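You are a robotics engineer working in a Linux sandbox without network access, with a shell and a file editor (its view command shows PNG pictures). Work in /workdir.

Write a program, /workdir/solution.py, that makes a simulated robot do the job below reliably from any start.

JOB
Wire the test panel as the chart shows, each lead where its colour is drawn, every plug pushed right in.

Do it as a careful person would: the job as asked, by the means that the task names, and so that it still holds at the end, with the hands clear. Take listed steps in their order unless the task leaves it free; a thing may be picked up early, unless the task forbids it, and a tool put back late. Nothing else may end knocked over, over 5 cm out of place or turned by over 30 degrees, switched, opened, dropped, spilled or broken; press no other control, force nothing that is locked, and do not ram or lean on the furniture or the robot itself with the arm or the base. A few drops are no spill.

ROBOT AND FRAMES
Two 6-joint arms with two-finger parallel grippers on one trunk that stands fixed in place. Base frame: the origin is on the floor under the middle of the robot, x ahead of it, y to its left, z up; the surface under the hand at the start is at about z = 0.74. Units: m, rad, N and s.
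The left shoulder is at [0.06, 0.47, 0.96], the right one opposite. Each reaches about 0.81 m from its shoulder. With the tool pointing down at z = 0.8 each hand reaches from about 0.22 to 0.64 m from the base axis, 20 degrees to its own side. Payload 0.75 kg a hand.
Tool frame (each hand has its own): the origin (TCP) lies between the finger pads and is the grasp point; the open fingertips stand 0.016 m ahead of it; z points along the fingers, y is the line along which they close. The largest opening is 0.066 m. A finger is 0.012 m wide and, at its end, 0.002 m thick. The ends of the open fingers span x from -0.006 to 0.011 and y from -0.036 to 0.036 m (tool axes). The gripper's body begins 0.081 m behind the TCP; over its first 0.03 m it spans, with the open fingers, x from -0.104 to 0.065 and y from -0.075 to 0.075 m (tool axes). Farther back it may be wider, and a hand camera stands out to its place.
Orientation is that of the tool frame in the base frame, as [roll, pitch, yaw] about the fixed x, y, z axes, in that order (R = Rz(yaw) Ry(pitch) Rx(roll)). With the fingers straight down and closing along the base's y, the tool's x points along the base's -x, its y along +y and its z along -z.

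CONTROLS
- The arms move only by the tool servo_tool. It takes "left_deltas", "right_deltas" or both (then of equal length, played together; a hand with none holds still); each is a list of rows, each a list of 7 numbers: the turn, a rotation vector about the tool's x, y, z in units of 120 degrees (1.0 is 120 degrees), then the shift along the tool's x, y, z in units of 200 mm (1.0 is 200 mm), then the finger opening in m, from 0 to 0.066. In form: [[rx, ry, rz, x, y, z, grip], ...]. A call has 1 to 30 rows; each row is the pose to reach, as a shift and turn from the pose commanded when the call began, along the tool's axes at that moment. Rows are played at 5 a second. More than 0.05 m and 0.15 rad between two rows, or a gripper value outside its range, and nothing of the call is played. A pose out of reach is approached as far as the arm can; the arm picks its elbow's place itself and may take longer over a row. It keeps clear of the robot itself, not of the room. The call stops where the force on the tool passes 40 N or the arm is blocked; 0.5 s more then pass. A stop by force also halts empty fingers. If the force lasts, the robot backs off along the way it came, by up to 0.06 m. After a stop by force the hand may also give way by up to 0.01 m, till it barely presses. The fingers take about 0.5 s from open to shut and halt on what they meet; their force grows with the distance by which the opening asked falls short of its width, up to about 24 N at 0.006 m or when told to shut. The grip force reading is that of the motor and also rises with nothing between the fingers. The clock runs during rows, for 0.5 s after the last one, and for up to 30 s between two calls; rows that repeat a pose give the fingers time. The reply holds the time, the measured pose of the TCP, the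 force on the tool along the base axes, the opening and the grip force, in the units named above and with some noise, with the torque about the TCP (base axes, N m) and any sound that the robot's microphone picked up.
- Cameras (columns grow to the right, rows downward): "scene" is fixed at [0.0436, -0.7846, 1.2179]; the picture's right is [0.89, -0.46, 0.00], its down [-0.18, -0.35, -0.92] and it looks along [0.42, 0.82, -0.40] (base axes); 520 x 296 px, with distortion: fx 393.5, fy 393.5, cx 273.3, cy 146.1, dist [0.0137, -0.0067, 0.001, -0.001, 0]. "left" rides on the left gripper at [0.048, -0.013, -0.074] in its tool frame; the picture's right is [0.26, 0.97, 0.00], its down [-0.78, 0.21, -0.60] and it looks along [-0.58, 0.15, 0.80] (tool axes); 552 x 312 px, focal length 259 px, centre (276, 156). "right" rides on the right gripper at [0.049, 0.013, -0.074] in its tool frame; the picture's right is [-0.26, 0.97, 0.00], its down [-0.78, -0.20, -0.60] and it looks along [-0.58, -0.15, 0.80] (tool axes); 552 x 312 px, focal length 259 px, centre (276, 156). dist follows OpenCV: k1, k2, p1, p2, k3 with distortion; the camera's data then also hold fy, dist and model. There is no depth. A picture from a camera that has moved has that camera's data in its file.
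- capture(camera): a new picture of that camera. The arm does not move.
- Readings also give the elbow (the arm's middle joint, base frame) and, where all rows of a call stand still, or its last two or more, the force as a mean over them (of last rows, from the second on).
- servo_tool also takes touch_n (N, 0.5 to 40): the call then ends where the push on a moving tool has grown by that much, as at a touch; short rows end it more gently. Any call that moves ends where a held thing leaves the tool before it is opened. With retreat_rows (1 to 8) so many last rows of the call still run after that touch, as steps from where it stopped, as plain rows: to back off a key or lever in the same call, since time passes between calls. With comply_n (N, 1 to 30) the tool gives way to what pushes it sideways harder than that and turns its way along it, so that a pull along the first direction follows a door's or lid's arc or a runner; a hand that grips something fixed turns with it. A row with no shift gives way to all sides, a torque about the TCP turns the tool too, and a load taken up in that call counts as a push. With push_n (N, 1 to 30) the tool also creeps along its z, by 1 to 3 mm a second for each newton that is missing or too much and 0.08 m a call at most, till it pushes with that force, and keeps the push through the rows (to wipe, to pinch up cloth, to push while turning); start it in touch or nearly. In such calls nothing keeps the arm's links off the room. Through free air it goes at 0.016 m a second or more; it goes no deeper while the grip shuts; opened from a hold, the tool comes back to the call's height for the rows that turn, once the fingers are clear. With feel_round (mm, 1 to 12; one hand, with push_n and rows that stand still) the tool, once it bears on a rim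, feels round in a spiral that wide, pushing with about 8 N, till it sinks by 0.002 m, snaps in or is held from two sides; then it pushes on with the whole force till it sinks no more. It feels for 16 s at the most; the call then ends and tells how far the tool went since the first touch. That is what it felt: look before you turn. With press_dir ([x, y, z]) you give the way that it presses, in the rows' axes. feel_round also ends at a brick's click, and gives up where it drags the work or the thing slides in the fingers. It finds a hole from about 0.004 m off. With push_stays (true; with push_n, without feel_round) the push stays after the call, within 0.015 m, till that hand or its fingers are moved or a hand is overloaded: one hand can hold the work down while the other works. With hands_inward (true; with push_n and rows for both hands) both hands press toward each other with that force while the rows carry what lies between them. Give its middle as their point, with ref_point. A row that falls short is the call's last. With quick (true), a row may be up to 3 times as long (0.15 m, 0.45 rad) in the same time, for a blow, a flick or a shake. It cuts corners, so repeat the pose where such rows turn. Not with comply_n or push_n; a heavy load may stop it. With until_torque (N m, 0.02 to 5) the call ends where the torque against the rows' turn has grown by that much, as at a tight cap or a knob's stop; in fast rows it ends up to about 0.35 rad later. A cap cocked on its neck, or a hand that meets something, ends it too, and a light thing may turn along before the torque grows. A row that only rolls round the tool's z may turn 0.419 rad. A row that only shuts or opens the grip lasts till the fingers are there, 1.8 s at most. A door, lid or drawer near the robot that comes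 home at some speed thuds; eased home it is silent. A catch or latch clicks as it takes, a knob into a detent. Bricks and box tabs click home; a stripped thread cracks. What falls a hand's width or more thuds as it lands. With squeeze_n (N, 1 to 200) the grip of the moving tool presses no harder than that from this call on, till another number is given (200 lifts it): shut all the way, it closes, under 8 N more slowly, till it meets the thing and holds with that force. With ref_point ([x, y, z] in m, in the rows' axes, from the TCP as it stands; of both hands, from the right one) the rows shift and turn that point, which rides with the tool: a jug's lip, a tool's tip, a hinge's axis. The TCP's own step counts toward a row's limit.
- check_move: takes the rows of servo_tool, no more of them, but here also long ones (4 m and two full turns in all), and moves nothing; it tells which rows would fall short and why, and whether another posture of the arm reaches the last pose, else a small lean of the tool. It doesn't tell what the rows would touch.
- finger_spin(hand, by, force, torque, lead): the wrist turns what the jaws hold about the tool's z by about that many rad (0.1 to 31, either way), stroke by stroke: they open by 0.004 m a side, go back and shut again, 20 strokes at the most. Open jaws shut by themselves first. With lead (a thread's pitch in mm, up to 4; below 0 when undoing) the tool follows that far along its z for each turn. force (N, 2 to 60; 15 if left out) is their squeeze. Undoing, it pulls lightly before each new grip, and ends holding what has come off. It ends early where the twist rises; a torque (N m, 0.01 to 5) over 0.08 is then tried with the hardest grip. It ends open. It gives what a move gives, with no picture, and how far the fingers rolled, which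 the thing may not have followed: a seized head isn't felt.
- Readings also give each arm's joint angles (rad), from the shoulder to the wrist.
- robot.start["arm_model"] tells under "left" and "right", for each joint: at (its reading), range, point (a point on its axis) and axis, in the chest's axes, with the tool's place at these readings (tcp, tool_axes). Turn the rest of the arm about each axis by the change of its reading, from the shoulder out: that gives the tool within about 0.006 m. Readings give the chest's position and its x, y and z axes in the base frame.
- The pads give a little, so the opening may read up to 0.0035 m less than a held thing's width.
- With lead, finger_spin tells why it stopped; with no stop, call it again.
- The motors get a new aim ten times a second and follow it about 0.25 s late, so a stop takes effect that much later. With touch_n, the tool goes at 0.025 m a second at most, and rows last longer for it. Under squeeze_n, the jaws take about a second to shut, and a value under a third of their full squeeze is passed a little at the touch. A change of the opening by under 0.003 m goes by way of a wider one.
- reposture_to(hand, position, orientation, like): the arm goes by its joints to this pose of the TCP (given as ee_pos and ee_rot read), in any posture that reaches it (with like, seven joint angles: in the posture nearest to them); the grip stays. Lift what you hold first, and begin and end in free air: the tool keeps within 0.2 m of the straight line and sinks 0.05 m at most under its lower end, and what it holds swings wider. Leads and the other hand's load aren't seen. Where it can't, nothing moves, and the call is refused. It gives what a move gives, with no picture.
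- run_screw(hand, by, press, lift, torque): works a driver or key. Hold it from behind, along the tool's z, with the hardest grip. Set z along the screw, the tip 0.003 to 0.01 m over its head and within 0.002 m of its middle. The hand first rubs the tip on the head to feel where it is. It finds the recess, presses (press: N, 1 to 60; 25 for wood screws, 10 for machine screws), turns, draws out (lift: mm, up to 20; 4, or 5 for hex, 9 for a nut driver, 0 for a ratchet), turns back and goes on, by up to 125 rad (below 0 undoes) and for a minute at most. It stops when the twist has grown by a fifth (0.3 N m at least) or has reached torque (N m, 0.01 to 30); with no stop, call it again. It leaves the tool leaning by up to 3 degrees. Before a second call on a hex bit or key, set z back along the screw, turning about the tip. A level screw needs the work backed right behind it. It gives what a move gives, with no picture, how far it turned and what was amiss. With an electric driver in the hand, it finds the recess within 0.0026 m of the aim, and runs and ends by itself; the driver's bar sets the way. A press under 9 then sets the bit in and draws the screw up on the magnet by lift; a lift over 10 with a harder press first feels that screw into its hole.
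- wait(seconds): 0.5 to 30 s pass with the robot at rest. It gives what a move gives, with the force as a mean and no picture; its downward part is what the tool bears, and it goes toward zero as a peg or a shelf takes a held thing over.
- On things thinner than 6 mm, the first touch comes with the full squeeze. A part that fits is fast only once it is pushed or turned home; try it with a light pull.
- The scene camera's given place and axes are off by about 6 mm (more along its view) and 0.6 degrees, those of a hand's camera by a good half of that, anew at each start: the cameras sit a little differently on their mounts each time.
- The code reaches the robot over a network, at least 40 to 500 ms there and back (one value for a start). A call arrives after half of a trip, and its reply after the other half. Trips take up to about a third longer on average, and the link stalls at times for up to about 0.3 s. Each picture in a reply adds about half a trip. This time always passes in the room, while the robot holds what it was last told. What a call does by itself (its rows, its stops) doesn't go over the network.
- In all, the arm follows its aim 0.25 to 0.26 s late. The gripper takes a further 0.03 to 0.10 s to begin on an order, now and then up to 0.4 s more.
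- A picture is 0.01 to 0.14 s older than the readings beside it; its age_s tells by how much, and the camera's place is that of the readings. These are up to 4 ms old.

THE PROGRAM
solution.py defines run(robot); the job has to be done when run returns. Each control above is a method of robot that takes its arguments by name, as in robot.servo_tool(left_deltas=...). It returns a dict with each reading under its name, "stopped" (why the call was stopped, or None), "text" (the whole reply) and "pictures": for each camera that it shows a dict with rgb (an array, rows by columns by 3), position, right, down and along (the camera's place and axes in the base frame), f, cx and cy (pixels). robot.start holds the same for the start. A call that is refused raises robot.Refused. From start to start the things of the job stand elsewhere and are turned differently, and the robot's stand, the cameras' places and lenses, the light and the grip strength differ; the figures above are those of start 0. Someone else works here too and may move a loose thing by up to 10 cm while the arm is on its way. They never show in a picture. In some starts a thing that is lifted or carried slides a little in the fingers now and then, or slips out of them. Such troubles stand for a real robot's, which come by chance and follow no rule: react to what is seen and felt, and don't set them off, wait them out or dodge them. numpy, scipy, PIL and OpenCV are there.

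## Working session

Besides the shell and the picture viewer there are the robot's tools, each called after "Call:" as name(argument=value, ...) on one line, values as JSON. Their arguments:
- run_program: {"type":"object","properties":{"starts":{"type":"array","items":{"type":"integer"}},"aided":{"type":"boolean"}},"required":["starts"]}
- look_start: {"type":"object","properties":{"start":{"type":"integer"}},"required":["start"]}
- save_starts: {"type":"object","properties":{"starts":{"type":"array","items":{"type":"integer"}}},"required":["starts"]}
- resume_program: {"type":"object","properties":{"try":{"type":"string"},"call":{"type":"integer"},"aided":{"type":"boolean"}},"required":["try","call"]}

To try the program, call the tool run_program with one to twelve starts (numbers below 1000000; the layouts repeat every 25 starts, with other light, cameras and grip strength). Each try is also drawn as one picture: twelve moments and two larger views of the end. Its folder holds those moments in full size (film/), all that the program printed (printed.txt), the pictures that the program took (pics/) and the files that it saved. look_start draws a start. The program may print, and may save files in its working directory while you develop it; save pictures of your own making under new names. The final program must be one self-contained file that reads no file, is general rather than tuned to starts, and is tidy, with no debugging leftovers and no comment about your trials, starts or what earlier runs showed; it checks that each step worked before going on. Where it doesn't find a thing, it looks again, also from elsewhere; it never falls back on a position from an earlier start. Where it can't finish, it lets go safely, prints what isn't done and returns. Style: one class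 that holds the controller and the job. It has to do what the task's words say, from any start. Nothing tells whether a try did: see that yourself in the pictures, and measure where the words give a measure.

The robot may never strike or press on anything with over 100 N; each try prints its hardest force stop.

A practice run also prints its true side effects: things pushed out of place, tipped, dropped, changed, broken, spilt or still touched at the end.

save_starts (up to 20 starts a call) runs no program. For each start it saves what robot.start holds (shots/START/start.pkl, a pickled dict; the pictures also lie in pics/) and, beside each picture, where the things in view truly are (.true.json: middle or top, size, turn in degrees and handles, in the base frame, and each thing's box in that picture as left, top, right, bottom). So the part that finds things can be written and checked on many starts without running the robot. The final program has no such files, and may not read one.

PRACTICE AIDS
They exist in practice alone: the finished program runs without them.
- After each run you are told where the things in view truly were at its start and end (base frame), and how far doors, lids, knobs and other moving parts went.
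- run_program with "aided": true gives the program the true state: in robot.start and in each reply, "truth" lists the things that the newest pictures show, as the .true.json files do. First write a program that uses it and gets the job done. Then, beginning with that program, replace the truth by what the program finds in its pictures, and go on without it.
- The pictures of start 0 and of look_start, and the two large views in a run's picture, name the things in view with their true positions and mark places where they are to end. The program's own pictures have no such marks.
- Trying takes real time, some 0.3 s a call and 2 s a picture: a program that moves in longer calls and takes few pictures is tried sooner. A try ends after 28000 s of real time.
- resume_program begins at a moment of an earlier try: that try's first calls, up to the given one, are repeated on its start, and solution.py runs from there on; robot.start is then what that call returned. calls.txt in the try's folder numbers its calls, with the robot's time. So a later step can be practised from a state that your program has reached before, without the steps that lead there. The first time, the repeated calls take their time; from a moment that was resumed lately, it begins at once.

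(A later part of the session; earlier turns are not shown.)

```bash
cd /workdir && sed -n 1010,1480p wiring.py
```

```text
        merits = []
        for view, like in zip(views, likes):
            aside = unit(np.cross(axis, view.position - middle))
            spots = np.array([(s, side) for s in (-0.009, 0, 0.009) for side in (-0.003, 0.003)]
                             + [(s - MIDDLE, 0) for s in (0.046, 0.05, 0.055, 0.004, 0.008, 0.011)])
            points = middle[:, None] + spots[:, :1] * axis[:, None] + spots[:, 1:] * aside[:, None]
            tone = sample(like, self.project(view, points))
            merit = tone[:, :6].mean(axis=1) * (self.outline_score(view, middle - MIDDLE * axis, axis)
                                                + 0.2 * (tone[:, 6:9] - tone[:, 9:]).mean(axis=1))
            merits.append(np.where(self.hidden(view, points[:, :6]).mean(axis=1) > 0.4, 0.15, merit))
        return np.array(merits)

    def find_plugs(self, views, lead, near=None, within=None):
        """Finds a lead's plugs, lying loose or else near a place, in pictures from different places."""
        likes = [self.likeness(view, lead) * (view.fingers == 0) for view in views]
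        floor = self.panel[2] - PANEL_HEIGHT
        taken = self.on_panel(SOCKETS[list(self.seated)] + [0, 0, MIDDLE - PIN])
        guesses = []
        for view, like in zip(views, likes):
            count = 0
            for _, uv, angle, width in self.find_bars(view, like):
                ray = self.rays(view, uv)
                middles = view.position + ray * (2 * RADIUS * view.f / width * np.arange(0.7, 1.5, 0.015))[:, None]
                local = (middles - self.panel[:3]) @ about_z(self.panel[3])
                low = np.where((np.abs(local[:, :2]) < FACE).all(axis=1), self.panel[2], floor - 0.012)
                keep = (middles[:, 2] > low) & (local[:, 2] < 0.08) & (local[:, 0] < 0.2)
                if near is not None:
                    keep = np.linalg.norm(middles - near, axis=1) < within
                keep &= (np.linalg.norm(middles[:, None] - taken, axis=2) > 0.009).all(axis=1)
                middles = middles[keep]
                if not len(middles):
                    continue
                tones = sum(np.where(self.hidden(v, middles), 0.4, sample(tone, self.project(v, middles)))
                            for v, tone in zip(views, likes)) - 0.2 * np.abs(middles[:, 2] - floor - RADIUS)
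                middles = middles[np.argsort(-tones)[:12]]
                along = self.rays(view, uv + [np.cos(angle), np.sin(angle)]) - ray
                along = unit(along - unit(ray) * (along @ unit(ray)))
                swings = np.radians(np.r_[-60:61:20, 120:241:20])[:, None]
                axes = np.cos(swings) * along + np.sin(swings) * unit(ray)
                axes = axes[axes[:, 2] > -0.5]
                middles, axes = np.repeat(middles, len(axes), axis=0), np.tile(axes, (len(middles), 1))
                merits = self.plug_merit(views, likes, middles, axes).mean(axis=0)
                guesses.append((merits.max(), middles[merits.argmax()], axes[merits.argmax()]))
                count += 1
                if count == 12:
                    break
        plugs = []
        for _, middle, axis in sorted(guesses, key=lambda guess: -guess[0])[:8]:
            trials = [self.refine_plug(views, likes, middle, way * axis, 0.004, 0.2) for way in (1, -1)]
            plugs.append(max(trials, key=lambda plug: plug.merit))
        found = []
        for plug in sorted(plugs, key=lambda plug: -plug.merit):
            if (np.linalg.norm(plug.middle - taken, axis=1) > 0.009).all() \
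                    and all(np.linalg.norm(plug.middle - other.middle) > 0.011 for other in found):
                found.append(plug)
        return found

    def refine_plug(self, views, likes, middle, axis, shift, swing):
        """Searches round a guessed plug, then fits it to the edges."""
        random = np.random.default_rng(0)
        for scale in (1, 0.5):
            middles = middle + scale * shift * random.normal(size=(120, 3)) * (np.arange(120) > 0)[:, None] / 2
            axes = unit(axis + scale * swing * random.normal(size=(120, 3)) * (np.arange(120) > 0)[:, None] / 2)
            best = self.plug_merit(views, likes, middles, axes).mean(axis=0).argmax()
            middle, axis = middles[best], axes[best]
        return self.fitted(views, likes, middle, axis, [shift] * 3 + [swing] * 3)

    def fitted(self, views, likes, middle, axis, spreads):
        """A guessed plug fitted to the pictures that show it, with its merit."""
        showing = [view for view in views if not self.hidden(view, middle)] or views
        plug = self.fit_plug(showing, middle - MIDDLE * axis, axis, np.diag(spreads) ** 2)
        plug.merits = self.plug_merit(views, likes, plug.middle[None], plug.axis[None])[:, 0]
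        plug.merit = plug.merits.mean()
        return plug

    def laid_flat(self, views, likes, plug):
        """Lays a plug that was seen close to the mat flat on it, unless the pictures speak against that."""
        floor = self.panel[2] - PANEL_HEIGHT
        rise = floor + RADIUS - plug.middle[2]
        if abs(rise) > 0.008:
            return plug
        sight = unit(plug.middle - views[plug.merits.argmax()].position)
        axis = unit(plug.axis - sight * plug.axis[2] / sight[2])
        flat = max((self.fitted(views, likes, plug.middle + sight * rise / sight[2] + slide * axis, axis,
                                [0.002, 0.002, 0.0002, 0.04, 0.04, 0.002])
                    for slide in (0, -0.002, 0.002, -0.005, 0.005)),
                   key=lambda other: other.merit + other.support.mean())
        sunk = plug.middle[2] - 0.025 * abs(plug.axis[2]) < floor - 0.002
        self.note("flat", 1000 * rise, plug.axis[2], plug.merit, plug.support, flat.merit, flat.support)
        return flat if flat.merit > plug.merit - (0.2 if sunk or abs(rise) < 0.003 else 0.05) else plug

    def cable_above(self, views, lead, plug):
        """Where the cable of a hanging plug passes, 0.1 m above the plug's rear."""
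        grid = np.arange(-0.045, 0.0451, 0.001)
        ways = np.array(list(product(grid, grid, [0.1])))
        points = plug.tip + PLUG * plug.axis + ways[:, None] * np.array([[0.85], [0.92], [1], [1.08]])
        merit = -3 * np.linalg.norm(ways[:, :2], axis=1)
        for view in views:
            ridge = np.linalg.norm(view.smooth - cv2.medianBlur(view.smooth.astype(np.uint8), 15), axis=2)
            ridge = ridge / (ridge + 25) * (0.3 + self.likeness(view, lead)) * (view.fingers == 0)
            uv = self.project(view, points)
            merit += (sample(cv2.GaussianBlur(ridge, (0, 0), 1.5), uv) * self.inside(view, uv)).mean(axis=1)
        self.note("cable", 1000 * ways[merit.argmax()], merit.max(), 1000 * ways[merit > merit.max() - 0.05].std(axis=0))
        return points[merit.argmax(), 2]

    def views_of(self, target, hand=None):
        """Yields pictures of a place, each from a direction unlike those before."""
        arm = self.take_turn(hand or ("left" if target[1] > 0 else "right"))
        arm.grip = OPEN
        offset, mounting = self.camera_mount(arm)
        options, sights = [], []
        for azimuth in range(-120, 121, 20):
            for tilt in (-30, -15, 0, 15):
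                axes = leaning(azimuth, tilt)
                sight = axes @ mounting @ unit(np.array([0, -0.12, 1]))
                distance = max(0.23, (self.panel[2] + 0.165 - target[2]) / -sight[2])
                position = target - distance * sight - axes @ offset
                q = self.easy_posture(arm, position, axes)
                if q is not None and self.room(position, axes, OPEN)[0] > 0.02:
                    behind = self.behind_panel(target - distance * sight, target - 0.01 * UP)
                    cost = 4 * distance + 2 * behind + 0.3 * self.strain(q)
                    options.append(SimpleNamespace(q=q, sight=sight, cost=cost))
        while options:
            best = min(options, key=lambda option: option.cost + 0.25 * np.abs(option.q - arm.q).max() + sum(
                4 * max(0.5 - np.linalg.norm(option.sight - sight), 0) for sight in sights))
            options = [option for option in options if option is not best]
            sights.append(best.sight)
            self.travel({arm.name: best.q})
            yield self.look(arm)

    def stations(self):
        """Places on the mat round the panel, the likeliest for a plug first."""
        spots = [(-0.15, 0), (-0.12, 0.22), (0.06, 0.22), (0.06, -0.22), (-0.12, -0.22),
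                 (0, 0.07), (0, -0.07), (-0.15, 0.11), (-0.15, -0.11), (-0.03, 0.33), (-0.03, -0.33)]
        heights = [0 if (np.abs(spot) < FACE).all() else -PANEL_HEIGHT for spot in spots]
        return list(self.on_panel(np.c_[spots, heights] + RADIUS * UP))

    def take_stock(self):
        """Notes roughly where each lead lies."""
        merits = {lead.sockets: 0.3 for lead in self.leads}
        for station in self.stations()[:5]:
            views = list(islice(self.views_of(station), 2))
            for lead in self.leads:
                plugs = self.find_plugs(views, lead) if views else []
                self.note("stock", lead.sockets, [(p.middle.round(3).tolist(), float(round(p.merit, 2))) for p in plugs[:3] if p.merit > 0.2])
                if plugs and plugs[0].merit > merits[lead.sockets]:
                    merits[lead.sockets], lead.place = plugs[0].merit, plugs[0].middle

    def locate(self, lead):
        """Finds a lead's loose plugs where they should be, or else anywhere round the panel."""
        places = self.stations()
        if lead.place is not None:
            places = [lead.place] + sorted(places, key=lambda place: np.linalg.norm(place - lead.place))
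        for place in places:
            views = []
            for view in islice(self.views_of(place), 3 if place is lead.place else 2):
                views.append(view)
                if len(views) < 2:
                    continue
                plugs = self.find_plugs(views, lead)
                self.note("found", [(p.middle.round(3).tolist(), p.axis.round(2).tolist(), p.merits.round(2).tolist()) for p in plugs[:3]])
                plugs = [plug for plug in plugs if plug.merit > max(0.4, 0.6 * plugs[0].merit)]
                if plugs:
                    lead.place, likes = plugs[0].middle, [self.likeness(view, lead) for view in views]
                    return [self.laid_flat(views, likes, plug) for plug in plugs[:2]], views
        raise Trouble("a plug was not found")

    # ------------------------------------------------------------------- planning

    def hand_points(self, opening):
        finger = self.skins[0] + [0, opening / 2, 0]
        return np.vstack([finger, finger * [1, -1, 1], self.skins[1]])

    def hand_tree(self, position, axes, opening, held=None):
        points = self.hand_points(opening)
        if held:
            points = np.vstack([points, held.tip + np.arange(0, 0.08, 0.01)[:, None] * held.axis])
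        return cKDTree(position + points @ axes.T)

    def gap(self, tree, position, axes, opening):
        """The distance, up to 0.06 m, of a hand from the points of the other."""
        points = position + self.hand_points(opening)[::2] @ axes.T
        return min(tree.query(points, distance_upper_bound=0.06)[0].min(), 0.06)

    def room(self, position, axes, opening):
        """The hand's room from solid things, and how far it intrudes where cables rise."""
        points = self.hand_points(opening)
        margin = np.interp(points[:, 2], [-0.08, 0.016], [0.003, 0.0])
        points = position + points @ axes.T
        x, y, z = ((points - self.panel[:3]) @ about_z(self.panel[3])).T
        u, v, _ = ((points - self.chart[:3]) @ about_z(self.chart[3])).T
        beyond = np.array([np.abs(x) - FACE[0], np.abs(y) - FACE[1], z])
        gaps = [z + PANEL_HEIGHT + 0.001,
                np.linalg.norm(np.maximum(beyond, 0), axis=0) + np.minimum(beyond.max(axis=0), 0),
                np.max([0.9 * (CHART[0] + 0.45 * z - u), np.abs(v) - CHART[1], z - CHART[2]], axis=0)]
        crowding = 0
        for number in self.seated:
            away = np.hypot(x - SOCKETS[number, 0], y - SOCKETS[number, 1])
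            gaps.append(np.hypot(away, np.maximum(z - PLUG + PIN + 0.003, 0)) - RADIUS)
            crowding += np.max(np.clip(1 - away / 0.035, 0, 1) * np.clip((0.085 - z) / 0.04, 0, 1))
        return (np.min(gaps, axis=0) - margin).min(), crowding

    def easy_posture(self, arm, position, axes):
        """The posture for a pose with the wrist bent forward, clear of its limits; or None."""
        return next((q for q in self.postures(arm, position, axes, 0.15) if q[4] > 0.22), None)

    @staticmethod
    def strain(q):
        """A cost for postures near the end of the reach or with a nearly straight wrist."""
        return 3 * max(0.9 - q[2], 0) + 3 * max(0.45 - q[4], 0) + 0.1 * abs(q[3]) + 0.05 * abs(q[5])

    @staticmethod
    def facing(arm, position, tilt, swivel=0):
        """Tool axes with the fingers leaning away from the shoulder, or by a swivel more across."""
        away = position - arm.shoulder
        return leaning(np.degrees(np.arctan2(away[1], away[0])) - arm.side * swivel, tilt)

    @staticmethod
    def grasped(angle, along=MIDDLE):
        """A plug in the tool frame, its pin turned from the fingers toward the camera by an angle."""
        axis = -np.array([np.sin(np.radians(angle)), 0, np.cos(np.radians(angle))])
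        return SimpleNamespace(tip=PINCH - along * axis, axis=axis)

    @staticmethod
    def angle_of(held):
        return np.degrees(np.arctan2(-held.axis[0], -held.axis[2]))

    @staticmethod
    def by_pin(held):
        return (PINCH - held.tip) @ held.axis < PIN - 0.004

    @staticmethod
    def upright(held, azimuth):
        """Tool axes that make a held plug vertical, with the fingers leaning toward an azimuth."""
        ahead = unit(UP - held.axis * held.axis[2])
        return about_z(np.radians(azimuth)) @ np.array([ahead, np.cross(held.axis, ahead), held.axis])

    @staticmethod
    def placed(held, position, axes):
        """A held plug in the base frame."""
        tip, axis = position + axes @ held.tip, axes @ held.axis
        return SimpleNamespace(tip=tip, axis=axis, middle=tip + MIDDLE * axis, rear=tip + PLUG * axis)

    def over(self, held, number, azimuth, height):
        """The pose that holds a plug upright with its tip at a height over a socket."""
        axes = self.upright(held, azimuth)
        return self.on_panel(SOCKETS[number]) + height * UP - axes @ held.tip, axes

    def way_in(self, arm, held, number, chance=0.0):
        """The cost and azimuth of the best way to put a held plug into a socket."""
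        ways = [(np.inf, None)]
        for azimuth in range(-120, 121, 5):
            position, axes = self.over(held, number, azimuth, -PIN)
            low = self.easy_posture(arm, position - 0.008 * UP, axes)
            if low is None or self.easy_posture(arm, position + 0.05 * UP, axes) is None:
                continue
            room, crowding = self.room(position + 0.002 * UP, axes, CLEAR)
            if room > -0.004:
                ways.append((self.strain(low) + 0.7 * crowding + 200 * max(0.002 - room, 0)
                             + abs(azimuth + 35 * arm.side) / 150 + chance * self.random.random(), azimuth))
        return min(ways, key=lambda way: way[0])

    def share_out(self, lead):
        """Decides which hand fills which socket of a lead."""
        costs = {(hand, number): self.way_in(self.arms[hand], self.grasped(45), number)[0]
                 + 6 * max(-self.arms[hand].side * SOCKETS[number, 1] - 0.02, 0) for hand in HANDS for number in lead.sockets}
        hands = min(product(HANDS, repeat=2), key=lambda hands: 1.5 * (hands[0] == hands[1]) + sum(
            min(costs[pair], 50) for pair in zip(hands, lead.sockets)))
        lead.hands = dict(zip(lead.sockets, hands))
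        self.note("share", lead.hands, {k: round(float(v), 1) for k, v in costs.items()})

    def duties(self, arm, lead):
        """The free sockets of a lead that an arm is to fill, the farthest from the robot first."""
        return sorted((number for number, hand in lead.hands.items()
                       if hand == arm.name and number not in self.seated), key=lambda n: -SOCKETS[n, 0])

    def misfit(self, arm, held, lead):
        """The cost of going on with a hold: an arm with no socket to fill must hold the pin."""
        numbers = self.duties(arm, lead)
        if not numbers or self.by_pin(held):
            return 0 if not numbers and self.by_pin(held) else np.inf
        return self.way_in(arm, held, numbers[0])[0]

    @staticmethod
    def cable_room(arm, plug, position, axes):
        """How far the cable of a hanging plug passes in front of the motor, or on its inner side."""
        x, y, z = axes.T @ (plug.cable - position) - PINCH
        front = z * np.sin(np.radians(GRAZING)) - x * np.cos(np.radians(GRAZING))
        aside = -arm.side * y - 0.026
        return np.hypot(max(front, 0), max(aside, 0)) + min(max(front, aside), 0)

    def best_grasp(self, plug, choices, tree=None, chance=0.0, hanging=False, like=None):
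        """The best way to take a plug, among choices of an arm, a hold and a cost.

        The tree holds the points of the other hand, if the plug is in the air.
        """
        grasps = [SimpleNamespace(cost=np.inf)]
        across = unit(np.cross(plug.axis, [1, 0.02, 0.03] if abs(plug.axis[2]) > 0.7 else UP))
        for (arm, held, cost), slant, roll in product(choices, (0, -0.2, 0.2, -0.4, 0.4) if hanging else (0,),
                                                      np.radians(range(0, 360, 10))):
            axis = unit(held.axis + [0, slant, 0])
            along = (PINCH - held.tip) @ held.axis
            opening = CLEAR if self.by_pin(held) else AROUND + 0.015 * abs(slant)
            inner, outer = unit(UP - axis * axis[2]), turn(roll * plug.axis) @ across
            axes = np.array([plug.axis, outer, np.cross(plug.axis, outer)]).T @ [axis, inner, np.cross(axis, inner)]
            position, ahead = plug.tip + along * plug.axis - axes @ PINCH, axes[:, 2]
            retreat = unit(UP - ahead) if tree is None else -ahead
            q = self.easy_posture(arm, position, axes) if ahead[2] < 0.3 else None
            if q is None or self.easy_posture(arm, position + APPROACH * retreat, axes) is None:
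                continue
            room, crowding = self.room(position + 0.002 * UP, axes, opening)
            gap = 0.06 if tree is None else min(self.gap(tree, position - back * ahead, axes, opening)
                                                for back in (0.012, APPROACH))
            if room > -0.002 and gap > 0.008:
                total = (cost + self.strain(q) + 0.5 * crowding + 500 * max(0.001 - room, 0)
                         + 100 * max(0.02 - gap, 0) + (3 if tree is None else 0.5) * axes[2, 1] ** 2
                         + 1.5 * slant ** 2 + chance * self.random.random())
                if tree is not None:
                    total += max(0.3 - ahead[0], 0) + (0 if like is None else 1.5 - np.trace(axes.T @ like) / 2)
                if hanging:
                    total += (60 * max(0.025 - self.cable_room(arm, plug, position, axes), 0)
                              + 30 * max(0.05 - gap, 0))
                grasps.append(SimpleNamespace(cost=total, arm=arm, plug=plug, axis=axis, along=along, axes=axes,
                                              position=position, retreat=retreat, opening=opening))
        return min(grasps, key=lambda grasp: grasp.cost)

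    def lookout(self, arm, number, pose):
        """A posture from which an arm sees a socket from the side while the other, at a pose, fills it."""
        worker, socket = self.other(arm), self.on_panel(SOCKETS[number])
        tree = self.hand_tree(pose[0], pose[1], CLEAR)
        first = unit((socket - pose[0] - pose[1] @ worker.mount[0])[:2])
        offset, mounting = self.camera_mount(arm)
        plugs = self.on_panel(SOCKETS[list(self.seated)])
        options = []
        free = np.array([[-0.42, -0.43, 1], [0.42, -0.43, 1]] if arm.held else [[0, -0.25, 1]])
        for azimuth, tilt, ray, distance in product(range(-130, 131, 10), (10, 20, 30, 40, 50), unit(free),
                                                    (0.2, 0.24, 0.28)):
            axes = leaning(azimuth, tilt)
            sight = axes @ mounting @ ray
            position = socket - distance * sight - axes @ offset
            q = self.easy_posture(arm, position, axes)
            if q is None or position[2] < socket[2] + 0.075:
                continue
            if arm.held and np.linalg.norm(self.placed(arm.held, position, axes).rear - socket
                                           - (PLUG - PIN) * UP) > SPAN:
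                continue
            line = socket + 0.015 * UP - np.linspace(0.02, 0.12, 21)[:, None] * sight
            blocked = (np.linalg.norm((line[:, None] - plugs)[..., :2], axis=2) < 0.012) \
                & (line[:, 2:] < socket[2] + 0.05)
            options.append((self.strain(q) + 2.5 * (first @ unit(sight[:2])) ** 2 + 5 * distance
                            + 0.7 * blocked.any() + 80 * max(0.012 - tree.query(line)[0].min(), 0)
                            + 8 * max(socket[2] + ABOVE - position[2], 0), q, position, axes))
        for _, q, position, axes in sorted(options, key=lambda option: option[0]):
            if self.room(position, axes, arm.grip)[0] > 0.02 and all(
                    self.gap(tree, position - rise * UP, axes, arm.grip) > 0.035 for rise in (0, 0.04, -0.03)):
                return q
        raise Trouble("there is no room for both hands")

    def within_reach(self, arm, position, axes):
        """The posture for a pose, or for the nearest one toward the shoulder."""
        for share in np.arange(0, 0.6, 0.015):
            q = self.easy_posture(arm, position + share * (arm.shoulder - position) * [1, 1, 0], axes)
            if q is not None:
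                return q
        raise Trouble(f"the {arm.name} arm cannot reach {np.round(position, 3)}")

    def shifted(self, arm, q, height, aside=0.0):
        """A posture like a given one, raised to a height and drawn toward the shoulder as need be."""
        position, axes = self.tool_at(arm, q)
        position = np.r_[position[0], position[1] + arm.side * aside, max(position[2], height)]
        for share in np.arange(0, 0.6, 0.015):
            for other in self.postures(arm, position + share * (arm.shoulder - position) * [1, 1, 0], axes, 0.03):
                if other[4] * q[4] > 0 and np.abs(other - q).max() < 2:
                    return other
        return q

    def blend(self, arm, first, last, count):
        """Postures that turn the wrist's joints evenly while the TCP keeps to a straight line."""
        start, end = self.forward(arm, first)[0], self.forward(arm, last)[0]
        path = []
        for share in np.arange(1, count) / count:
            q = first + share * (last - first)
            for _ in range(3):
                here = self.forward(arm, q)[0]
                jacobian = np.array([self.forward(arm, q + d)[0] - here for d in 1e-4 * np.eye(6)[:3]]).T / 1e-4
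                q[:3] += np.linalg.solve(jacobian.T @ jacobian + 0.001 * np.eye(3),
                                         jacobian.T @ (start + share * (end - start) - here))
                q[2] = max(q[2], 0.5)
            path.append(q)
        return path + [last]

    def route(self, stops):
        """Paths through equally many postures for each hand given, which the hands reach together."""
        arms = [self.arms[hand] for hand in stops]
        paths = {hand: [] for hand in stops}
        firsts = [arm.q for arm in arms]
        for lasts in zip(*stops.values()):
            way = max(max(np.abs(b - a).max() / 0.11,
                          np.linalg.norm(self.forward(arm, b)[0] - self.forward(arm, a)[0]) / 0.03)
                      for arm, a, b in zip(arms, firsts, lasts))
            if way > 0.1 or not paths[arms[0].name]:
                for arm, a, b in zip(arms, firsts, lasts):
                    paths[arm.name] += self.blend(arm, a, b, int(way) + 1)
                firsts = lasts
        return paths

    def clearance(self, paths):
        """The least room that the hands have on paths, from things high up and from each other."""
        least = 0.06
        for k in range(len(next(iter(paths.values())))):
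            poses = [(*self.tool_at(arm, paths[arm.name][k] if arm.name in paths else arm.q), arm.grip)
                     for arm in self.arms.values()]
            least = min([least, self.gap(self.hand_tree(*poses[0]), *poses[1]) - 0.01]
                        + [self.room(*pose)[0] for pose in poses if pose[0][2] > self.panel[2] + 0.1])
        return least

    def travel(self, goals, height=ABOVE):
        """Takes hands up, across at a height over the panel's face, and down to postures."""
        tries = []
        for rise, aside in ((0, 0), (0.03, 0), (0, 0.025), (0.03, 0.04), (0.07, 0), (0.12, 0.02)):
            level = self.panel[2] + height + rise
            paths = self.route({hand: [self.shifted(self.arms[hand], q, level, aside)
                                       for q in (self.arms[hand].q, goal)] + [goal]
                                for hand, goal in goals.items()})
            tries.append((self.clearance(paths), paths))
            if tries[-1][0] > 0.012:
                break
        for hand in goals:
            self.arms[hand].drift = np.zeros(6)
        self.follow(max(tries, key=lambda trial: trial[0])[1])

    # ------------------------------------------------------------------- grasping

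    def holds(self, arm):
        """Tells by the fingers' opening whether an arm still has its plug."""
        if arm.held:
            low, high = (0.0015, 0.006) if self.by_pin(arm.held) else (0.007, 0.0135)
            if not low < self.reply[arm.name + "_width"] < high:
                arm.held = None
        return arm.held is not None

    def fit_hold(self, view, held, swing, slide, depth):
        """The hold that best fits a picture, among those swung, slid and set deeper from a given one."""
        shares = np.array(list(product(*(np.linspace(-1, 1, count) for count in (7, 25, 5)))))
        angles = np.radians(self.angle_of(held) + swing * shares[:, 0])
        axes = -np.c_[np.sin(angles), 0 * angles, np.cos(angles)]
        along = (PINCH - held.tip) @ held.axis
        tips = (held.tip + along * held.axis + (slide * shares[:, 1:2] - along) * axes
                + depth * shares[:, 2:] * np.cross(axes, [0, 1, 0]))
        local = self.hand_view(view)
        best = (self.outline_score(local, tips, axes, 1.0) - 0.02 * np.abs(shares).sum(axis=1)).argmax()
        return self.fit_plug([local], tips[best], axes[best],
                             np.diag([0.001, 0.0004, 0.001, 0.035, 0.015, 0.035]) ** 2)

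    def check_hold(self, arm, view, doubt=False):
        """Measures how the plug sits between the fingers, if it is in doubt or has shifted."""
        if not self.holds(arm):
            raise Trouble("a plug is not between the fingers")
        held, local = arm.held, self.hand_view(view)
        if self.by_pin(held):
            return
        fits = [self.fit_hold(view, held, 2, 0.001, 0.0005), self.fit_hold(view, held, 9, 0.006, 0.002)]
        fits += [self.fit_hold(view, self.grasped(angle), 12, 0.014, 0.004) for angle in (15, 40, 65, 90, 115, 140)]
        fit = fits[np.argmax([fit.support[0] for fit in fits] - np.r_[0, 0.03, [0.07] * 6])]
        marks = np.array([[0], [PIN], [BARREL]])
        shift = np.abs(self.project(local, fit.tip + marks * fit.axis)
                       - self.project(local, held.tip + marks * held.axis))[:, 1].max()
        self.note("hold", arm.name, 1000 * fit.tip, self.angle_of(fit), fit.support, "was", 1000 * held.tip, self.angle_of(held), fits[0].support, shift)
        if fit.support[0] > 0.2 and (doubt or shift > 3):
            arm.held = fit
```

```bash
cd /workdir && sed -n 1480,1970p wiring.py
```

```text
    def sight_again(self, plug, lead, views):
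        """Finds a plug again in the first of some pictures; the others help if it has not moved."""
        view, likes = views[0], [self.likeness(view, lead) for view in views]
        seen = self.refine_plug(views, likes, plug.middle, plug.axis, 0.004, 0.06)
        seen = self.fitted([view], likes[:1], seen.middle, seen.axis, [0.002] * 3 + [0.03] * 3)
        sight = unit(seen.middle - view.position)
        if seen.support[0] < 0.55:
            moved = max((self.refine_plug([view], likes[:1], seen.middle + way * sight, seen.axis, 0.006, 0.08)
                         for way in (-0.008, 0, 0.008, 0.016, 0.024)), key=lambda other: other.merit)
            if moved.merit > seen.merit + 0.08:
                seen = moved
        if seen.merit < 0.25:
            raise Trouble("a plug is not where it was seen")
        return self.laid_flat([view], likes[:1], seen)

    def take(self, grasp, lead, views):
        """Grasps a plug from a few centimetres off, looking at it again on the way."""
        arm, axes, plug = grasp.arm, grasp.axes, grasp.plug
        lying = grasp.position[2] < self.panel[2] + 0.02
        for distance, tolerance in ((0.015, 0), (0, 0), (0, 0.002), (0, 0.003), (0, 0.004)):
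            before = plug
            plug, views = self.sight_again(plug, lead, [self.look(arm)] + views), []
            pinch = plug.tip + grasp.along * plug.axis
            turned = turn(np.cross(axes @ grasp.axis, plug.axis)) @ axes
            if distance and self.easy_posture(arm, pinch - turned @ PINCH, turned) is not None and self.room(
                    pinch - turned @ PINCH + 0.002 * UP, turned, grasp.opening)[0] > 0.0005:
                axes = turned
            goal = pinch - axes @ PINCH
            goal[2] += max(0, self.panel[2] - PANEL_HEIGHT + 0.0003 - (goal + axes @ (FINGER[2] * [1, 0, 1]))[2])
            position, now = self.tool(arm)
            miss = now.T @ (goal + axes @ PINCH - position) - PINCH
            self.note("plug", plug.middle, plug.axis, plug.support, plug.merit, 1000 * (plug.middle - before.middle), "miss", 1000 * miss)
            if np.linalg.norm(miss * [1, 0.4, 1]) < tolerance * (1 + 0.8 * lying):
                break
            self.line(arm, goal + distance * grasp.retreat, axes, speed=0.05,
                      push=0 if lying and not distance else None)
        else:
            raise Trouble("the fingers did not get round a plug")
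        try:
            self.set_grip(arm, 0.0)
        except Trouble:
            self.set_grip(arm, 0.0)
        axis = unit(now.T @ plug.axis * [1, 0, 1])
        arm.held = SimpleNamespace(tip=now.T @ (pinch - position) * [1, 0, 1] - grasp.along * axis, axis=axis)
        if not self.holds(arm):
            raise Trouble("the fingers missed a plug")

    def let_go(self, arm):
        """Relaxes the arm, opens the fingers a little and draws them back."""
        self.line(arm, self.tool(arm)[0] + 0.001 * UP, push=0)
        self.set_grip(arm, CLEAR)
        arm.held = None
        position, axes = self.tool(arm)
        self.line(arm, position + 0.045 * unit(0.4 * UP - axes[:, 2]), speed=0.08)

    def pick_up(self, lead):
        """Takes a lead that lies loose by one of its plugs."""
        plugs, views = self.locate(lead)
        choices = [(arm, held, min(self.misfit(arm, held, lead), 4) + abs(self.angle_of(held) - 42) / 40)
                   for arm in self.arms.values() for held in map(self.grasped, (48, 55, 65, 78, 90, 105))]
        grasp = min((self.best_grasp(plug, choices, chance=0.5 * lead.mishaps) for plug in plugs),
                    key=lambda grasp: grasp.cost)
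        if grasp.cost == np.inf:
            raise Trouble("a lead lies where no hand can take it")
        self.note("pick", lead.sockets, grasp.arm.name, grasp.cost, self.angle_of(grasp), grasp.axes[:, 2])
        arm = self.take_turn(grasp.arm.name)
        arm.grip = grasp.opening
        self.travel({arm.name: self.easy_posture(arm, grasp.position + APPROACH * grasp.retreat, grasp.axes)})
        self.take(grasp, lead, views)
        self.line(arm, self.tool(arm)[0] + 0.03 * UP)
        self.check_hold(arm, self.look(arm), True)

    def meeting_place(self):
        """Where a plug is held out for a hand to take: over the panel's front edge, in reach of both."""
        return np.array([np.clip(self.panel[0] - FACE[0], 0.34, 0.38), 0, self.panel[2] + 0.14])

    def held_at(self, arm, position, tilt):
        """A posture at a place with the fingers leaning away from the shoulder, by about a tilt."""
        for change in (0, -8, -16, -24, -32):
            q = self.easy_posture(arm, position, self.facing(arm, position, tilt + change))
            if q is not None:
                return q
        return self.within_reach(arm, position, self.facing(arm, position, 30))

    def beside(self, arm):
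        """A posture next to the meeting place."""
        return self.held_at(arm, self.meeting_place() + [0, 0.07 * arm.side, 0.03], 45)

    def come_level(self):
        """Brings hands that are one over the other side by side, swinging the cable clear of the lower one."""
        low, high = sorted(self.arms.values(), key=lambda arm: self.tool(arm)[0][2])
        (bottom, facing), (top, axes) = self.tool(low), self.tool(high)
        if top[2] < bottom[2] + 0.15:
            return
        ahead, length = unit(facing[:, 2] * [1, 1, 0]), np.linalg.norm(top - bottom)
        tries = []
        for back, aside in ((0.05, 0.15), (0.04, 0.17), (0.06, 0.12)):
            lows = [self.within_reach(low, bottom - back * ahead, facing)] * 2 + [self.beside(low)]
            places = [top[:2], top[:2] + [0, 0.08 * high.side],
                      self.tool_at(low, lows[2])[0][:2] + [0.03, aside * high.side]]
            highs = []
            for place, q in zip(places, lows):
                anchor = self.tool_at(low, q)[0]
                height = np.sqrt(max(length ** 2 - np.sum((place - anchor[:2]) ** 2), 0))
                highs.append(self.within_reach(high, np.r_[place, anchor[2] + height], axes))
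            tries.append(self.route({high.name: highs + [self.beside(high)], low.name: lows + lows[-1:]}))
        self.follow(max(tries, key=lambda paths: min(self.clearance(paths), 0.01)))

    def hang(self, arm, shake):
        """Lifts a lead by one plug till the other hangs at the meeting place, the cable on the inner side."""
        other, place = self.other(arm), self.meeting_place()
        top = self.held_at(arm, place + [0.03, 0.03 * arm.side, 0.245], 55)
        top[5] = -0.6
        if other.held:
            self.come_level()
            self.travel({each.name: self.beside(each) for each in (arm, other)})
            self.follow(self.route({
                arm.name: [self.shifted(arm, arm.q, place[2] + 0.19), top],
                other.name: [self.shifted(other, other.q, 0), self.held_at(other, place + 0.015 * UP, 45)]}))
            self.let_go(other)
        else:
            if other.side * self.tool(other)[0][1] < 0.15:
                self.park(other)
            here = self.tool(arm)[0]
            down = self.held_at(arm, np.r_[min(here[0], 0.45), here[1], self.panel[2] + 0.26], 12)
            spun = np.r_[down[:5], -1.3]
            down[5] = np.clip(arm.q[5] + arm.q[3], *(arm.limits[:, 5] + [0.15, -0.15]))
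            high = self.held_at(arm, self.tool_at(arm, down)[0] + 0.12 * UP, 55)
            high[5] = -2.6 if shake else top[5]
            self.follow(self.route({arm.name: [self.shifted(arm, arm.q, self.panel[2] + ABOVE), down, spun, high, top]}))
        return SimpleNamespace(tip=place - MIDDLE * UP, middle=place, axis=UP, cable=place + 0.125 * UP)

    def hold_out(self, arm, lead):
        """Holds a plug by its pin where the other hand can best take it."""
        taker, place = self.other(arm), self.meeting_place()
        anchor = self.on_panel(SOCKETS[next(n for n in lead.sockets if n in self.seated)]) + (PLUG - PIN) * UP
        way = np.linalg.norm((place - anchor)[:2])
        place = place + (anchor - place) * [1, 1, 0] * max(1 - 0.13 / way, 0)
        options = []
        for tilt, swivel in product((45, 60, 75, 90), (-40, -20, 0, 20, 40, 60)):
            axes = self.facing(arm, place, tilt, swivel)
            position = place - axes @ (arm.held.tip + MIDDLE * arm.held.axis)
            q = self.easy_posture(arm, position, axes)
            if q is not None and self.room(position, axes, 0)[0] > 0.02:
                plug = self.placed(arm.held, position, axes)
                grasp = self.best_grasp(plug, self.wanted(taker, lead, (40,)), self.hand_tree(position, axes, 0.004))
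                options.append((self.strain(q) + min(grasp.cost, 50) + 0.3 * lead.mishaps * self.random.random(),
                                q, plug))
        if not options:
            raise Trouble("there is no place to hand a plug over")
        _, q, plug = min(options, key=lambda option: option[0])
        self.travel({arm.name: q, taker.name: self.shifted(taker, self.beside(taker), 0, max(
            taker.side * place[1], 0) + 0.08)})
        return plug

    def wanted(self, arm, lead, angles):
        """The holds that an arm can go on with, as choices for a grasp."""
        holds = [self.grasped(angle) for angle in angles] if self.duties(arm, lead) \
            else [self.grasped(85, PIN_HOLD)]
        return [(arm, held, min(self.misfit(arm, held, lead), 10) + abs(self.angle_of(held) - 44) / 50)
                for held in holds]

    def views_near(self, grasp, tree):
        """Yields pictures of a plug in the air, taken a little way back from a planned grasp."""
        arm, target = grasp.arm, grasp.plug.middle
        offset, mounting = self.camera_mount(arm)
        wanted = unit(target - grasp.position - grasp.axes @ offset)
        options, sights = [], []
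        for azimuth, tilt in product(range(-130, 131, 10), (15, 30, 45)):
            axes = leaning(azimuth, tilt)
            sight = axes @ mounting @ unit(np.array([0, -0.15, 1]))
            position = target - 0.2 * sight - axes @ offset
            q = self.easy_posture(arm, position, axes)
            if q is not None and self.room(position, axes, OPEN)[0] > 0.03 \
                    and self.gap(tree, position, axes, OPEN) > 0.025:
                options.append((np.linalg.norm(sight - wanted) + 0.5 * self.strain(q) - tilt / 100, q, sight))
        arm.grip = OPEN
        for _, q, sight in sorted(options, key=lambda option: option[0]):
            if all(np.linalg.norm(unit(sight[:2]) - unit(other[:2])) > 0.4 for other in sights):
                self.travel({arm.name: q}, 0 if sights else ABOVE)
                sights.append(sight)
                yield self.look(arm)

    def take_from(self, holder, lead, expected, angles):
        """Has the other hand find and take a plug that an arm holds out or lets hang."""
        arm = self.other(holder)
        choices = self.wanted(arm, lead, angles)
        loose = not any(number in self.seated for number in lead.sockets)
        tree = self.hand_tree(*self.tool(holder), self.reply[holder.name + "_width"], loose and holder.held)
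        hanging = loose and bool(self.duties(arm, lead))
        grasp = self.best_grasp(expected, choices, tree, 0.3 * lead.mishaps, hanging)
        if grasp.cost == np.inf:
            raise Trouble("a plug cannot be handed over")
        views = []
        for view, merit in zip(self.views_near(grasp, tree), (None, 0.55 if loose else 0.4, 0.4, 0.3)):
            views.append(view)
            if not merit:
                continue
            likes = [self.likeness(view, lead) for view in views]
            plugs = [] if loose else [self.refine_plug(views, likes, expected.middle, expected.axis, 0.006, 0.25)]
            if loose or plugs[0].merit < merit:
                plugs = self.find_plugs(views, lead, expected.middle, 0.1 if loose else 0.03)
            plugs = [plug for plug in plugs if plug.merit > merit and plug.axis @ expected.axis > 0.3]
            self.note("in air", [(p.middle.round(3).tolist(), p.axis.round(2).tolist(), p.merits.round(2).tolist()) for p in (plugs or [])[:2]])
            if plugs:
                break
        else:
            raise Trouble("a plug was not seen in the air")
        if hanging:
            plugs[0].cable = self.cable_above(views, lead, plugs[0])
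        grasp = self.best_grasp(plugs[0], choices, tree, 0.1 * lead.mishaps, hanging, grasp.axes)
        if grasp.cost == np.inf:
            raise Trouble("a plug cannot be handed over")
        self.note("air grasp", arm.name, grasp.cost, self.angle_of(grasp), grasp.axis[1], grasp.axes[:, 2], hanging and self.cable_room(arm, grasp.plug, grasp.position, grasp.axes))
        arm.grip, arm.drift = grasp.opening, np.zeros(6)
        stops = [self.easy_posture(arm, grasp.position + (APPROACH + back * np.array([1, 1, 0])) * grasp.retreat,
                                   grasp.axes) for back in (0.05, 0.025, 0)]
        self.follow(self.route({arm.name: [q for q in stops if q is not None] or [arm.q]}))
        self.take(grasp, lead, views)
        self.check_hold(arm, self.look(arm), True)

    def unplug(self, lead, number):
        """Pulls a plug out again, so as to get at the other end of its lead."""
        arm, held = self.take_turn(lead.hands[number]), self.grasped(45)
        del self.seated[number]
        azimuth = self.way_in(arm, held, number, 0.2 * lead.mishaps)[1]
        self.seated[number] = lead
        if azimuth is None:
            raise Trouble("a plug cannot be reached")
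        arm.grip = CLEAR
        position, axes = self.over(held, number, azimuth, -PIN)
        self.travel({arm.name: self.within_reach(arm, position + APPROACH * unit(0.4 * UP - axes[:, 2]), axes)})
        self.draw_out(arm, held, number, azimuth)

    def draw_out(self, arm, held, number, azimuth):
        """Grasps a seated plug from a few centimetres off and pulls it out of its socket."""
        position, axes = self.over(held, number, azimuth, -PIN)
        for back in (0.015, 0, 0):
            self.look(arm)
            self.line(arm, position - back * axes[:, 2], axes, speed=0.05)
        try:
            self.set_grip(arm, 0.0)
            arm.held = held
            self.check_hold(arm, self.look(arm), True)
            for pull in (6, 12):
                self.line(arm, self.tool(arm)[0] + 0.022 * UP, speed=0.03, push=-pull)
                self.check_hold(arm, self.look(arm), True)
                if self.tip_from(arm, number)[2] > -0.002:
                    del self.seated[number]
                    return
            raise Trouble("a plug did not come out")
        except Trouble:
            self.let_go(arm)
            raise

    # ------------------------------------------------------------------ inserting

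    def measure_hold(self, arm):
        """Measures how the plug sits between the fingers with both cameras."""
        views = [self.look(arm), self.look(self.other(arm))]
        self.check_hold(arm, views[0])
        if self.holds(views[1].arm):
            self.check_hold(views[1].arm, views[1])
        if not all(view.fixed for view in views):
            return self.note("no stereo", [view.fixed for view in views])
        position, axes = self.tool(arm)
        plug = self.placed(arm.held, position, axes)
        for _ in range(2):
            plug = self.fit_plug(views, plug.tip, plug.axis, np.diag([0.002] * 3 + [0.06] * 3) ** 2)
        held = SimpleNamespace(tip=axes.T @ (plug.tip - position), axis=axes.T @ plug.axis)
        self.note("stereo", 1000 * held.tip, self.angle_of(held), plug.support, "moved", 1000 * (held.tip - arm.held.tip))
        if plug.support.min() > 0.12:
            arm.held = held

    def tip_from(self, arm, number):
        return self.placed(arm.held, *self.tool(arm)).tip - self.on_panel(SOCKETS[number])

    def dip(self, arm, number, azimuth):
        """Lines the pin up with a socket and lowers it by the shoulder alone; tells if it went in."""
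        slope = self.jacobian(arm, arm.q, arm.held.tip)[:3, 1]
        height = self.tip_from(arm, number)[2]
        for tolerance in np.linspace(0.0005, 0.0014, 7):
            height = 0.009 if height < 0.0025 else min(height - 0.001, 0.007)
            position, axes = self.over(arm.held, number, azimuth, 0)
            self.line(arm, position + slope * height / slope[2], axes, speed=0.05)
            tip = self.tip_from(arm, number)
            height, miss = tip[2], np.linalg.norm(tip - slope * tip[2] / slope[2])
            if miss < tolerance and height < 0.0085:
                break
        self.note("hover", 1000 * tip, 1000 * miss, 1000 * tolerance)
        return self.sink(arm, number)

    def sink(self, arm, number):
        """Lowers the pin by the shoulder alone; tells if it went into the socket."""
        slope = self.jacobian(arm, arm.q, arm.held.tip)[2, 1]
        change = np.array([0, -(self.tip_from(arm, number)[2] + 0.007) / slope, 0, 0, 0, 0])
        self.follow({arm.name: [arm.q + share * change for share in (0.33, 0.66, 1)]}, hold=2, push=0)
        self.note("dip", 1000 * self.tip_from(arm, number), self.reply[arm.name + "_ft_force"])
        return self.tip_from(arm, number)[2] < -0.003

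    def rub(self, arm, number, azimuth, radius):
        """Slides the pin's tip round on the face, pressing lightly; tells if it fell into the socket."""
        position, axes = self.over(arm.held, number, azimuth, -0.002)
        shares = np.linspace(0.08, 1, 24)
        spiral = radius * np.sqrt(shares) * np.exp(4j * np.pi * shares)
        self.follow({arm.name: [self.posture(arm, position + [z.real, z.imag, 0], axes)
                                for z in np.r_[spiral, spiral[-1] / 2, 0]]}, push=1.6)
        self.note("rub", 1000 * self.tip_from(arm, number), self.reply[arm.name + "_ft_force"])
        return self.sink(arm, number)

    def push_home(self, arm, number, azimuth):
        """Pushes a plug whose pin is in the socket's mouth; tells if it snapped in or else stands a pull."""
        snaps = self.snaps
        for depth, push in ((0.011, 0), (0.014, 3), (0.016, 7), (0.016, 11), (0.016, 14)):
            self.line(arm, *self.over(arm.held, number, azimuth, -depth), speed=0.02, push=push)
            if self.snaps == snaps and push != 3:
                self.check_hold(arm, self.look(arm))
            tip = self.tip_from(arm, number)
            self.note("push", push, 1000 * tip, self.reply[arm.name + "_ft_force"])
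            if self.snaps > snaps and push > 10:
                return True
            if self.snaps == snaps and (tip[2] > (-0.005 if push else -0.0035) or np.linalg.norm(tip[:2]) > 0.005):
                return False
        if tip[2] > -0.0135:
            return False
        self.line(arm, self.tool(arm)[0] + 0.002 * UP, speed=0.02, push=-6)
        self.check_hold(arm, self.look(arm))
        self.note("pull", 1000 * self.tip_from(arm, number), self.reply[arm.name + "_ft_force"])
        fast = self.tip_from(arm, number)[2] < -0.0125
        if fast:
            self.line(arm, *self.over(arm.held, number, azimuth, -0.016), speed=0.02, push=9)
        return fast

    def stand_off(self, view, lead, number):
        """How far a close picture shows a plug standing out of its socket."""
        rises = np.arange(-0.002, 0.016, 0.00025)
        tips = self.on_panel(SOCKETS[number]) + (rises - PIN)[:, None] * UP
        along, end, like = OUTLINE[:, 0], OUTLINE[:, 3], self.likeness(view, lead)
        uv, normals, weights = self.outline(view, tips, np.tile(UP, (len(rises), 1)))
        weights *= (along >= PIN) * np.where((end != 0) | (along > BARREL), 1, 0.3) * (sample(view.fingers, uv) == 0)
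        step = np.linalg.norm(sample(view.smooth, uv + normals) - sample(view.smooth, uv - normals), axis=-1)
        own = sample(like, uv - 2 * normals) - 0.5 * sample(like, uv + 2 * normals)
        scores = (weights * step / (step + 25) * (0.6 + own)).sum(axis=-1) - 100 * np.abs(rises)
        self.note("SEAT", number, view.fixed, 1000 * rises[scores.argmax()], scores.max(), scores[6:11].max())
        return rises[scores.argmax()] if view.fixed else 0

    def insert(self, arm, lead, number):
        """Guides the held plug into a socket, with the other hand's camera looking on, and lets go."""
        other = self.other(arm)
        azimuth = self.way_in(arm, arm.held, number, 0.2 * lead.mishaps)[1]
        if not other.held:
            other.grip = OPEN
        goals = {arm.name: self.within_reach(arm, *self.over(arm.held, number, azimuth, 0.03)),
                 other.name: self.lookout(other, number, self.over(arm.held, number, azimuth, 0))}
        self.note("insert", number, arm.name, azimuth)
        self.come_level()
        self.travel(goals)
        planned = arm.held
        self.check_hold(arm, self.look(arm), True)
        for attempt in range(5):
            if abs(self.angle_of(arm.held) - self.angle_of(planned)) > 5 \
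                    and self.room(*self.over(arm.held, number, azimuth, -PIN), CLEAR)[0] < -0.006:
                raise Trouble("a plug has swung in the fingers")
            self.line(arm, *self.over(arm.held, number, azimuth, 0.012), speed=0.06, push=0 if attempt else None)
            self.measure_hold(arm)
            entered = self.dip(arm, number, azimuth) or self.rub(arm, number, azimuth, 0.0022 + 0.0003 * attempt)
            if entered and self.push_home(arm, number, azimuth):
                self.seated[number], held = lead, arm.held
                self.let_go(arm)
                if lead.mishaps < 4 and all(self.stand_off(self.look(arm), lead, number) > 0.0016 for _ in range(2)):
                    self.draw_out(arm, held, number, azimuth)
                    raise Trouble("a plug did not go right in")
                return
            self.line(arm, self.tool(arm)[0] + (0.008 - self.tip_from(arm, number)[2]) * UP, speed=0.05, push=0)
        lead.regrasp = arm.name
        raise Trouble("a plug did not go into its socket")

    # ------------------------------------------------------------------------ job

    def advance(self, lead):
        """Does the next step toward connecting a lead."""
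        done = [number for number in lead.sockets if number in self.seated]
        holders = [arm for arm in self.arms.values() if self.holds(arm)]
        unfit = [arm for arm in holders
                 if lead.regrasp == arm.name or self.misfit(arm, arm.held, lead) == np.inf]
        lead.regrasp = None
        if not holders:
            self.unplug(lead, done[0]) if done else self.pick_up(lead)
        elif done and len(holders) == 2:
            self.let_go((unfit + [arm for arm in holders if self.by_pin(arm.held)] + holders)[0])
        elif done and (unfit or self.by_pin(holders[0].held)):
            giver = holders[0]
            self.take_from(giver, lead, self.hold_out(giver, lead), (30, 40, 48))
            self.let_go(giver)
        elif not done and (unfit or len(holders) == 1):
            holder = holders[0] if len(holders) == 1 else self.other(unfit[0])
            self.take_from(holder, lead, self.hang(holder, lead.mishaps > 0), (40, 45, 50))
        else:
            number, arm = min(((number, arm) for arm in holders for number in self.duties(arm, lead)),
                              key=lambda pair: -SOCKETS[pair[0], 0])
            self.insert(arm, lead, number)

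    def recover(self):
        """Opens the hands that hold nothing and lifts those that are low."""
        for arm in self.arms.values():
            try:
                if not self.holds(arm) and arm.grip < CLEAR:
                    self.set_grip(arm, CLEAR)
                position, axes = self.tool(arm)
                if position[2] < self.panel[2] + 0.06 or not arm.held:
                    self.line(arm, position + 0.04 * unit(UP - 0.5 * axes[:, 2] * (not arm.held)), push=0)
            except Trouble as trouble:
                self.note(trouble)

    def connect(self, lead):
        """Seats both plugs of a lead, taking up the work again after a mishap."""
        self.share_out(lead)
        lead.mishaps, lead.regrasp = 0, None
        for _ in range(30):
            if all(number in self.seated for number in lead.sockets) or lead.mishaps > 8:
                return
            try:
                self.advance(lead)
            except Trouble as trouble:
                self.note("TROUBLE", trouble)
                lead.mishaps += 1
                self.recover()
            self.mark(lead.sockets)

    def put_down(self):
        """Lays what the hands still hold on the mat in front of the panel."""
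        for arm in self.arms.values():
            try:
                if self.holds(arm):
                    place = self.on_panel(np.array([-FACE[0] - 0.04, 0.06 * arm.side, 0.02 - PANEL_HEIGHT]))
                    self.come_level()
                    self.travel({each.name: self.beside(each) for each in self.arms.values()})
                    self.line(arm, place + 0.02 * UP, self.facing(arm, place, 10), speed=0.08)
                    self.let_go(arm)
            except Trouble as trouble:
                self.note(trouble)
        for arm in self.arms.values():
            if arm.grip < CLEAR:
                self.set_grip(arm, CLEAR)
                arm.held = None

    def inspect(self):
        """Looks over the panel, and strikes out the plugs that are not in their sockets."""
        seated, self.seated = self.seated, {}
        views = []
        try:
            for spot in ((0, 0.06, 0), (0, -0.06, 0)):
                self.seated = seated
                views += [view for view in islice(self.views_of(self.on_panel(np.array(spot))), 2) if view.fixed]
            self.seated = {}
            bare = [self.match_marks(view, 3)[0] for view in views]
        finally:
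            self.seated = seated
        for number, lead in list(seated.items()):
            socket = self.on_panel(SOCKETS[number])
            merits = self.plug_merit(views, [self.likeness(view, lead) for view in views],
                                     socket[None] + (MIDDLE - PIN) * UP, UP[None]).ravel()
            empty = [(np.linalg.norm(marks - socket, axis=1) < 0.001).any() for marks in bare]
            self.note("inspect", number, merits, empty)
            if any(empty) and merits.max() < 0.45:
                del seated[number]

    def order(self, lead):
        """Sorts leads from the far row to the near one, short ones first, and those in front before those aside."""
        first, second = SOCKETS[list(lead.sockets)]
        return (-max(first[0], second[0]), round(np.linalg.norm(first - second), 1),
                1 if lead.place is None else abs(lead.place[1] - self.panel[1]))

    def wire(self):
        """Does the whole job."""
        self.survey()
        self.read_chart()
        self.take_stock()
        self.leads.sort(key=self.order)
        for _ in range(3):
            for lead in self.leads:
                self.connect(lead)
                self.put_down()
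            self.inspect()
            if len(self.seated) == len(SOCKETS):
                return
```

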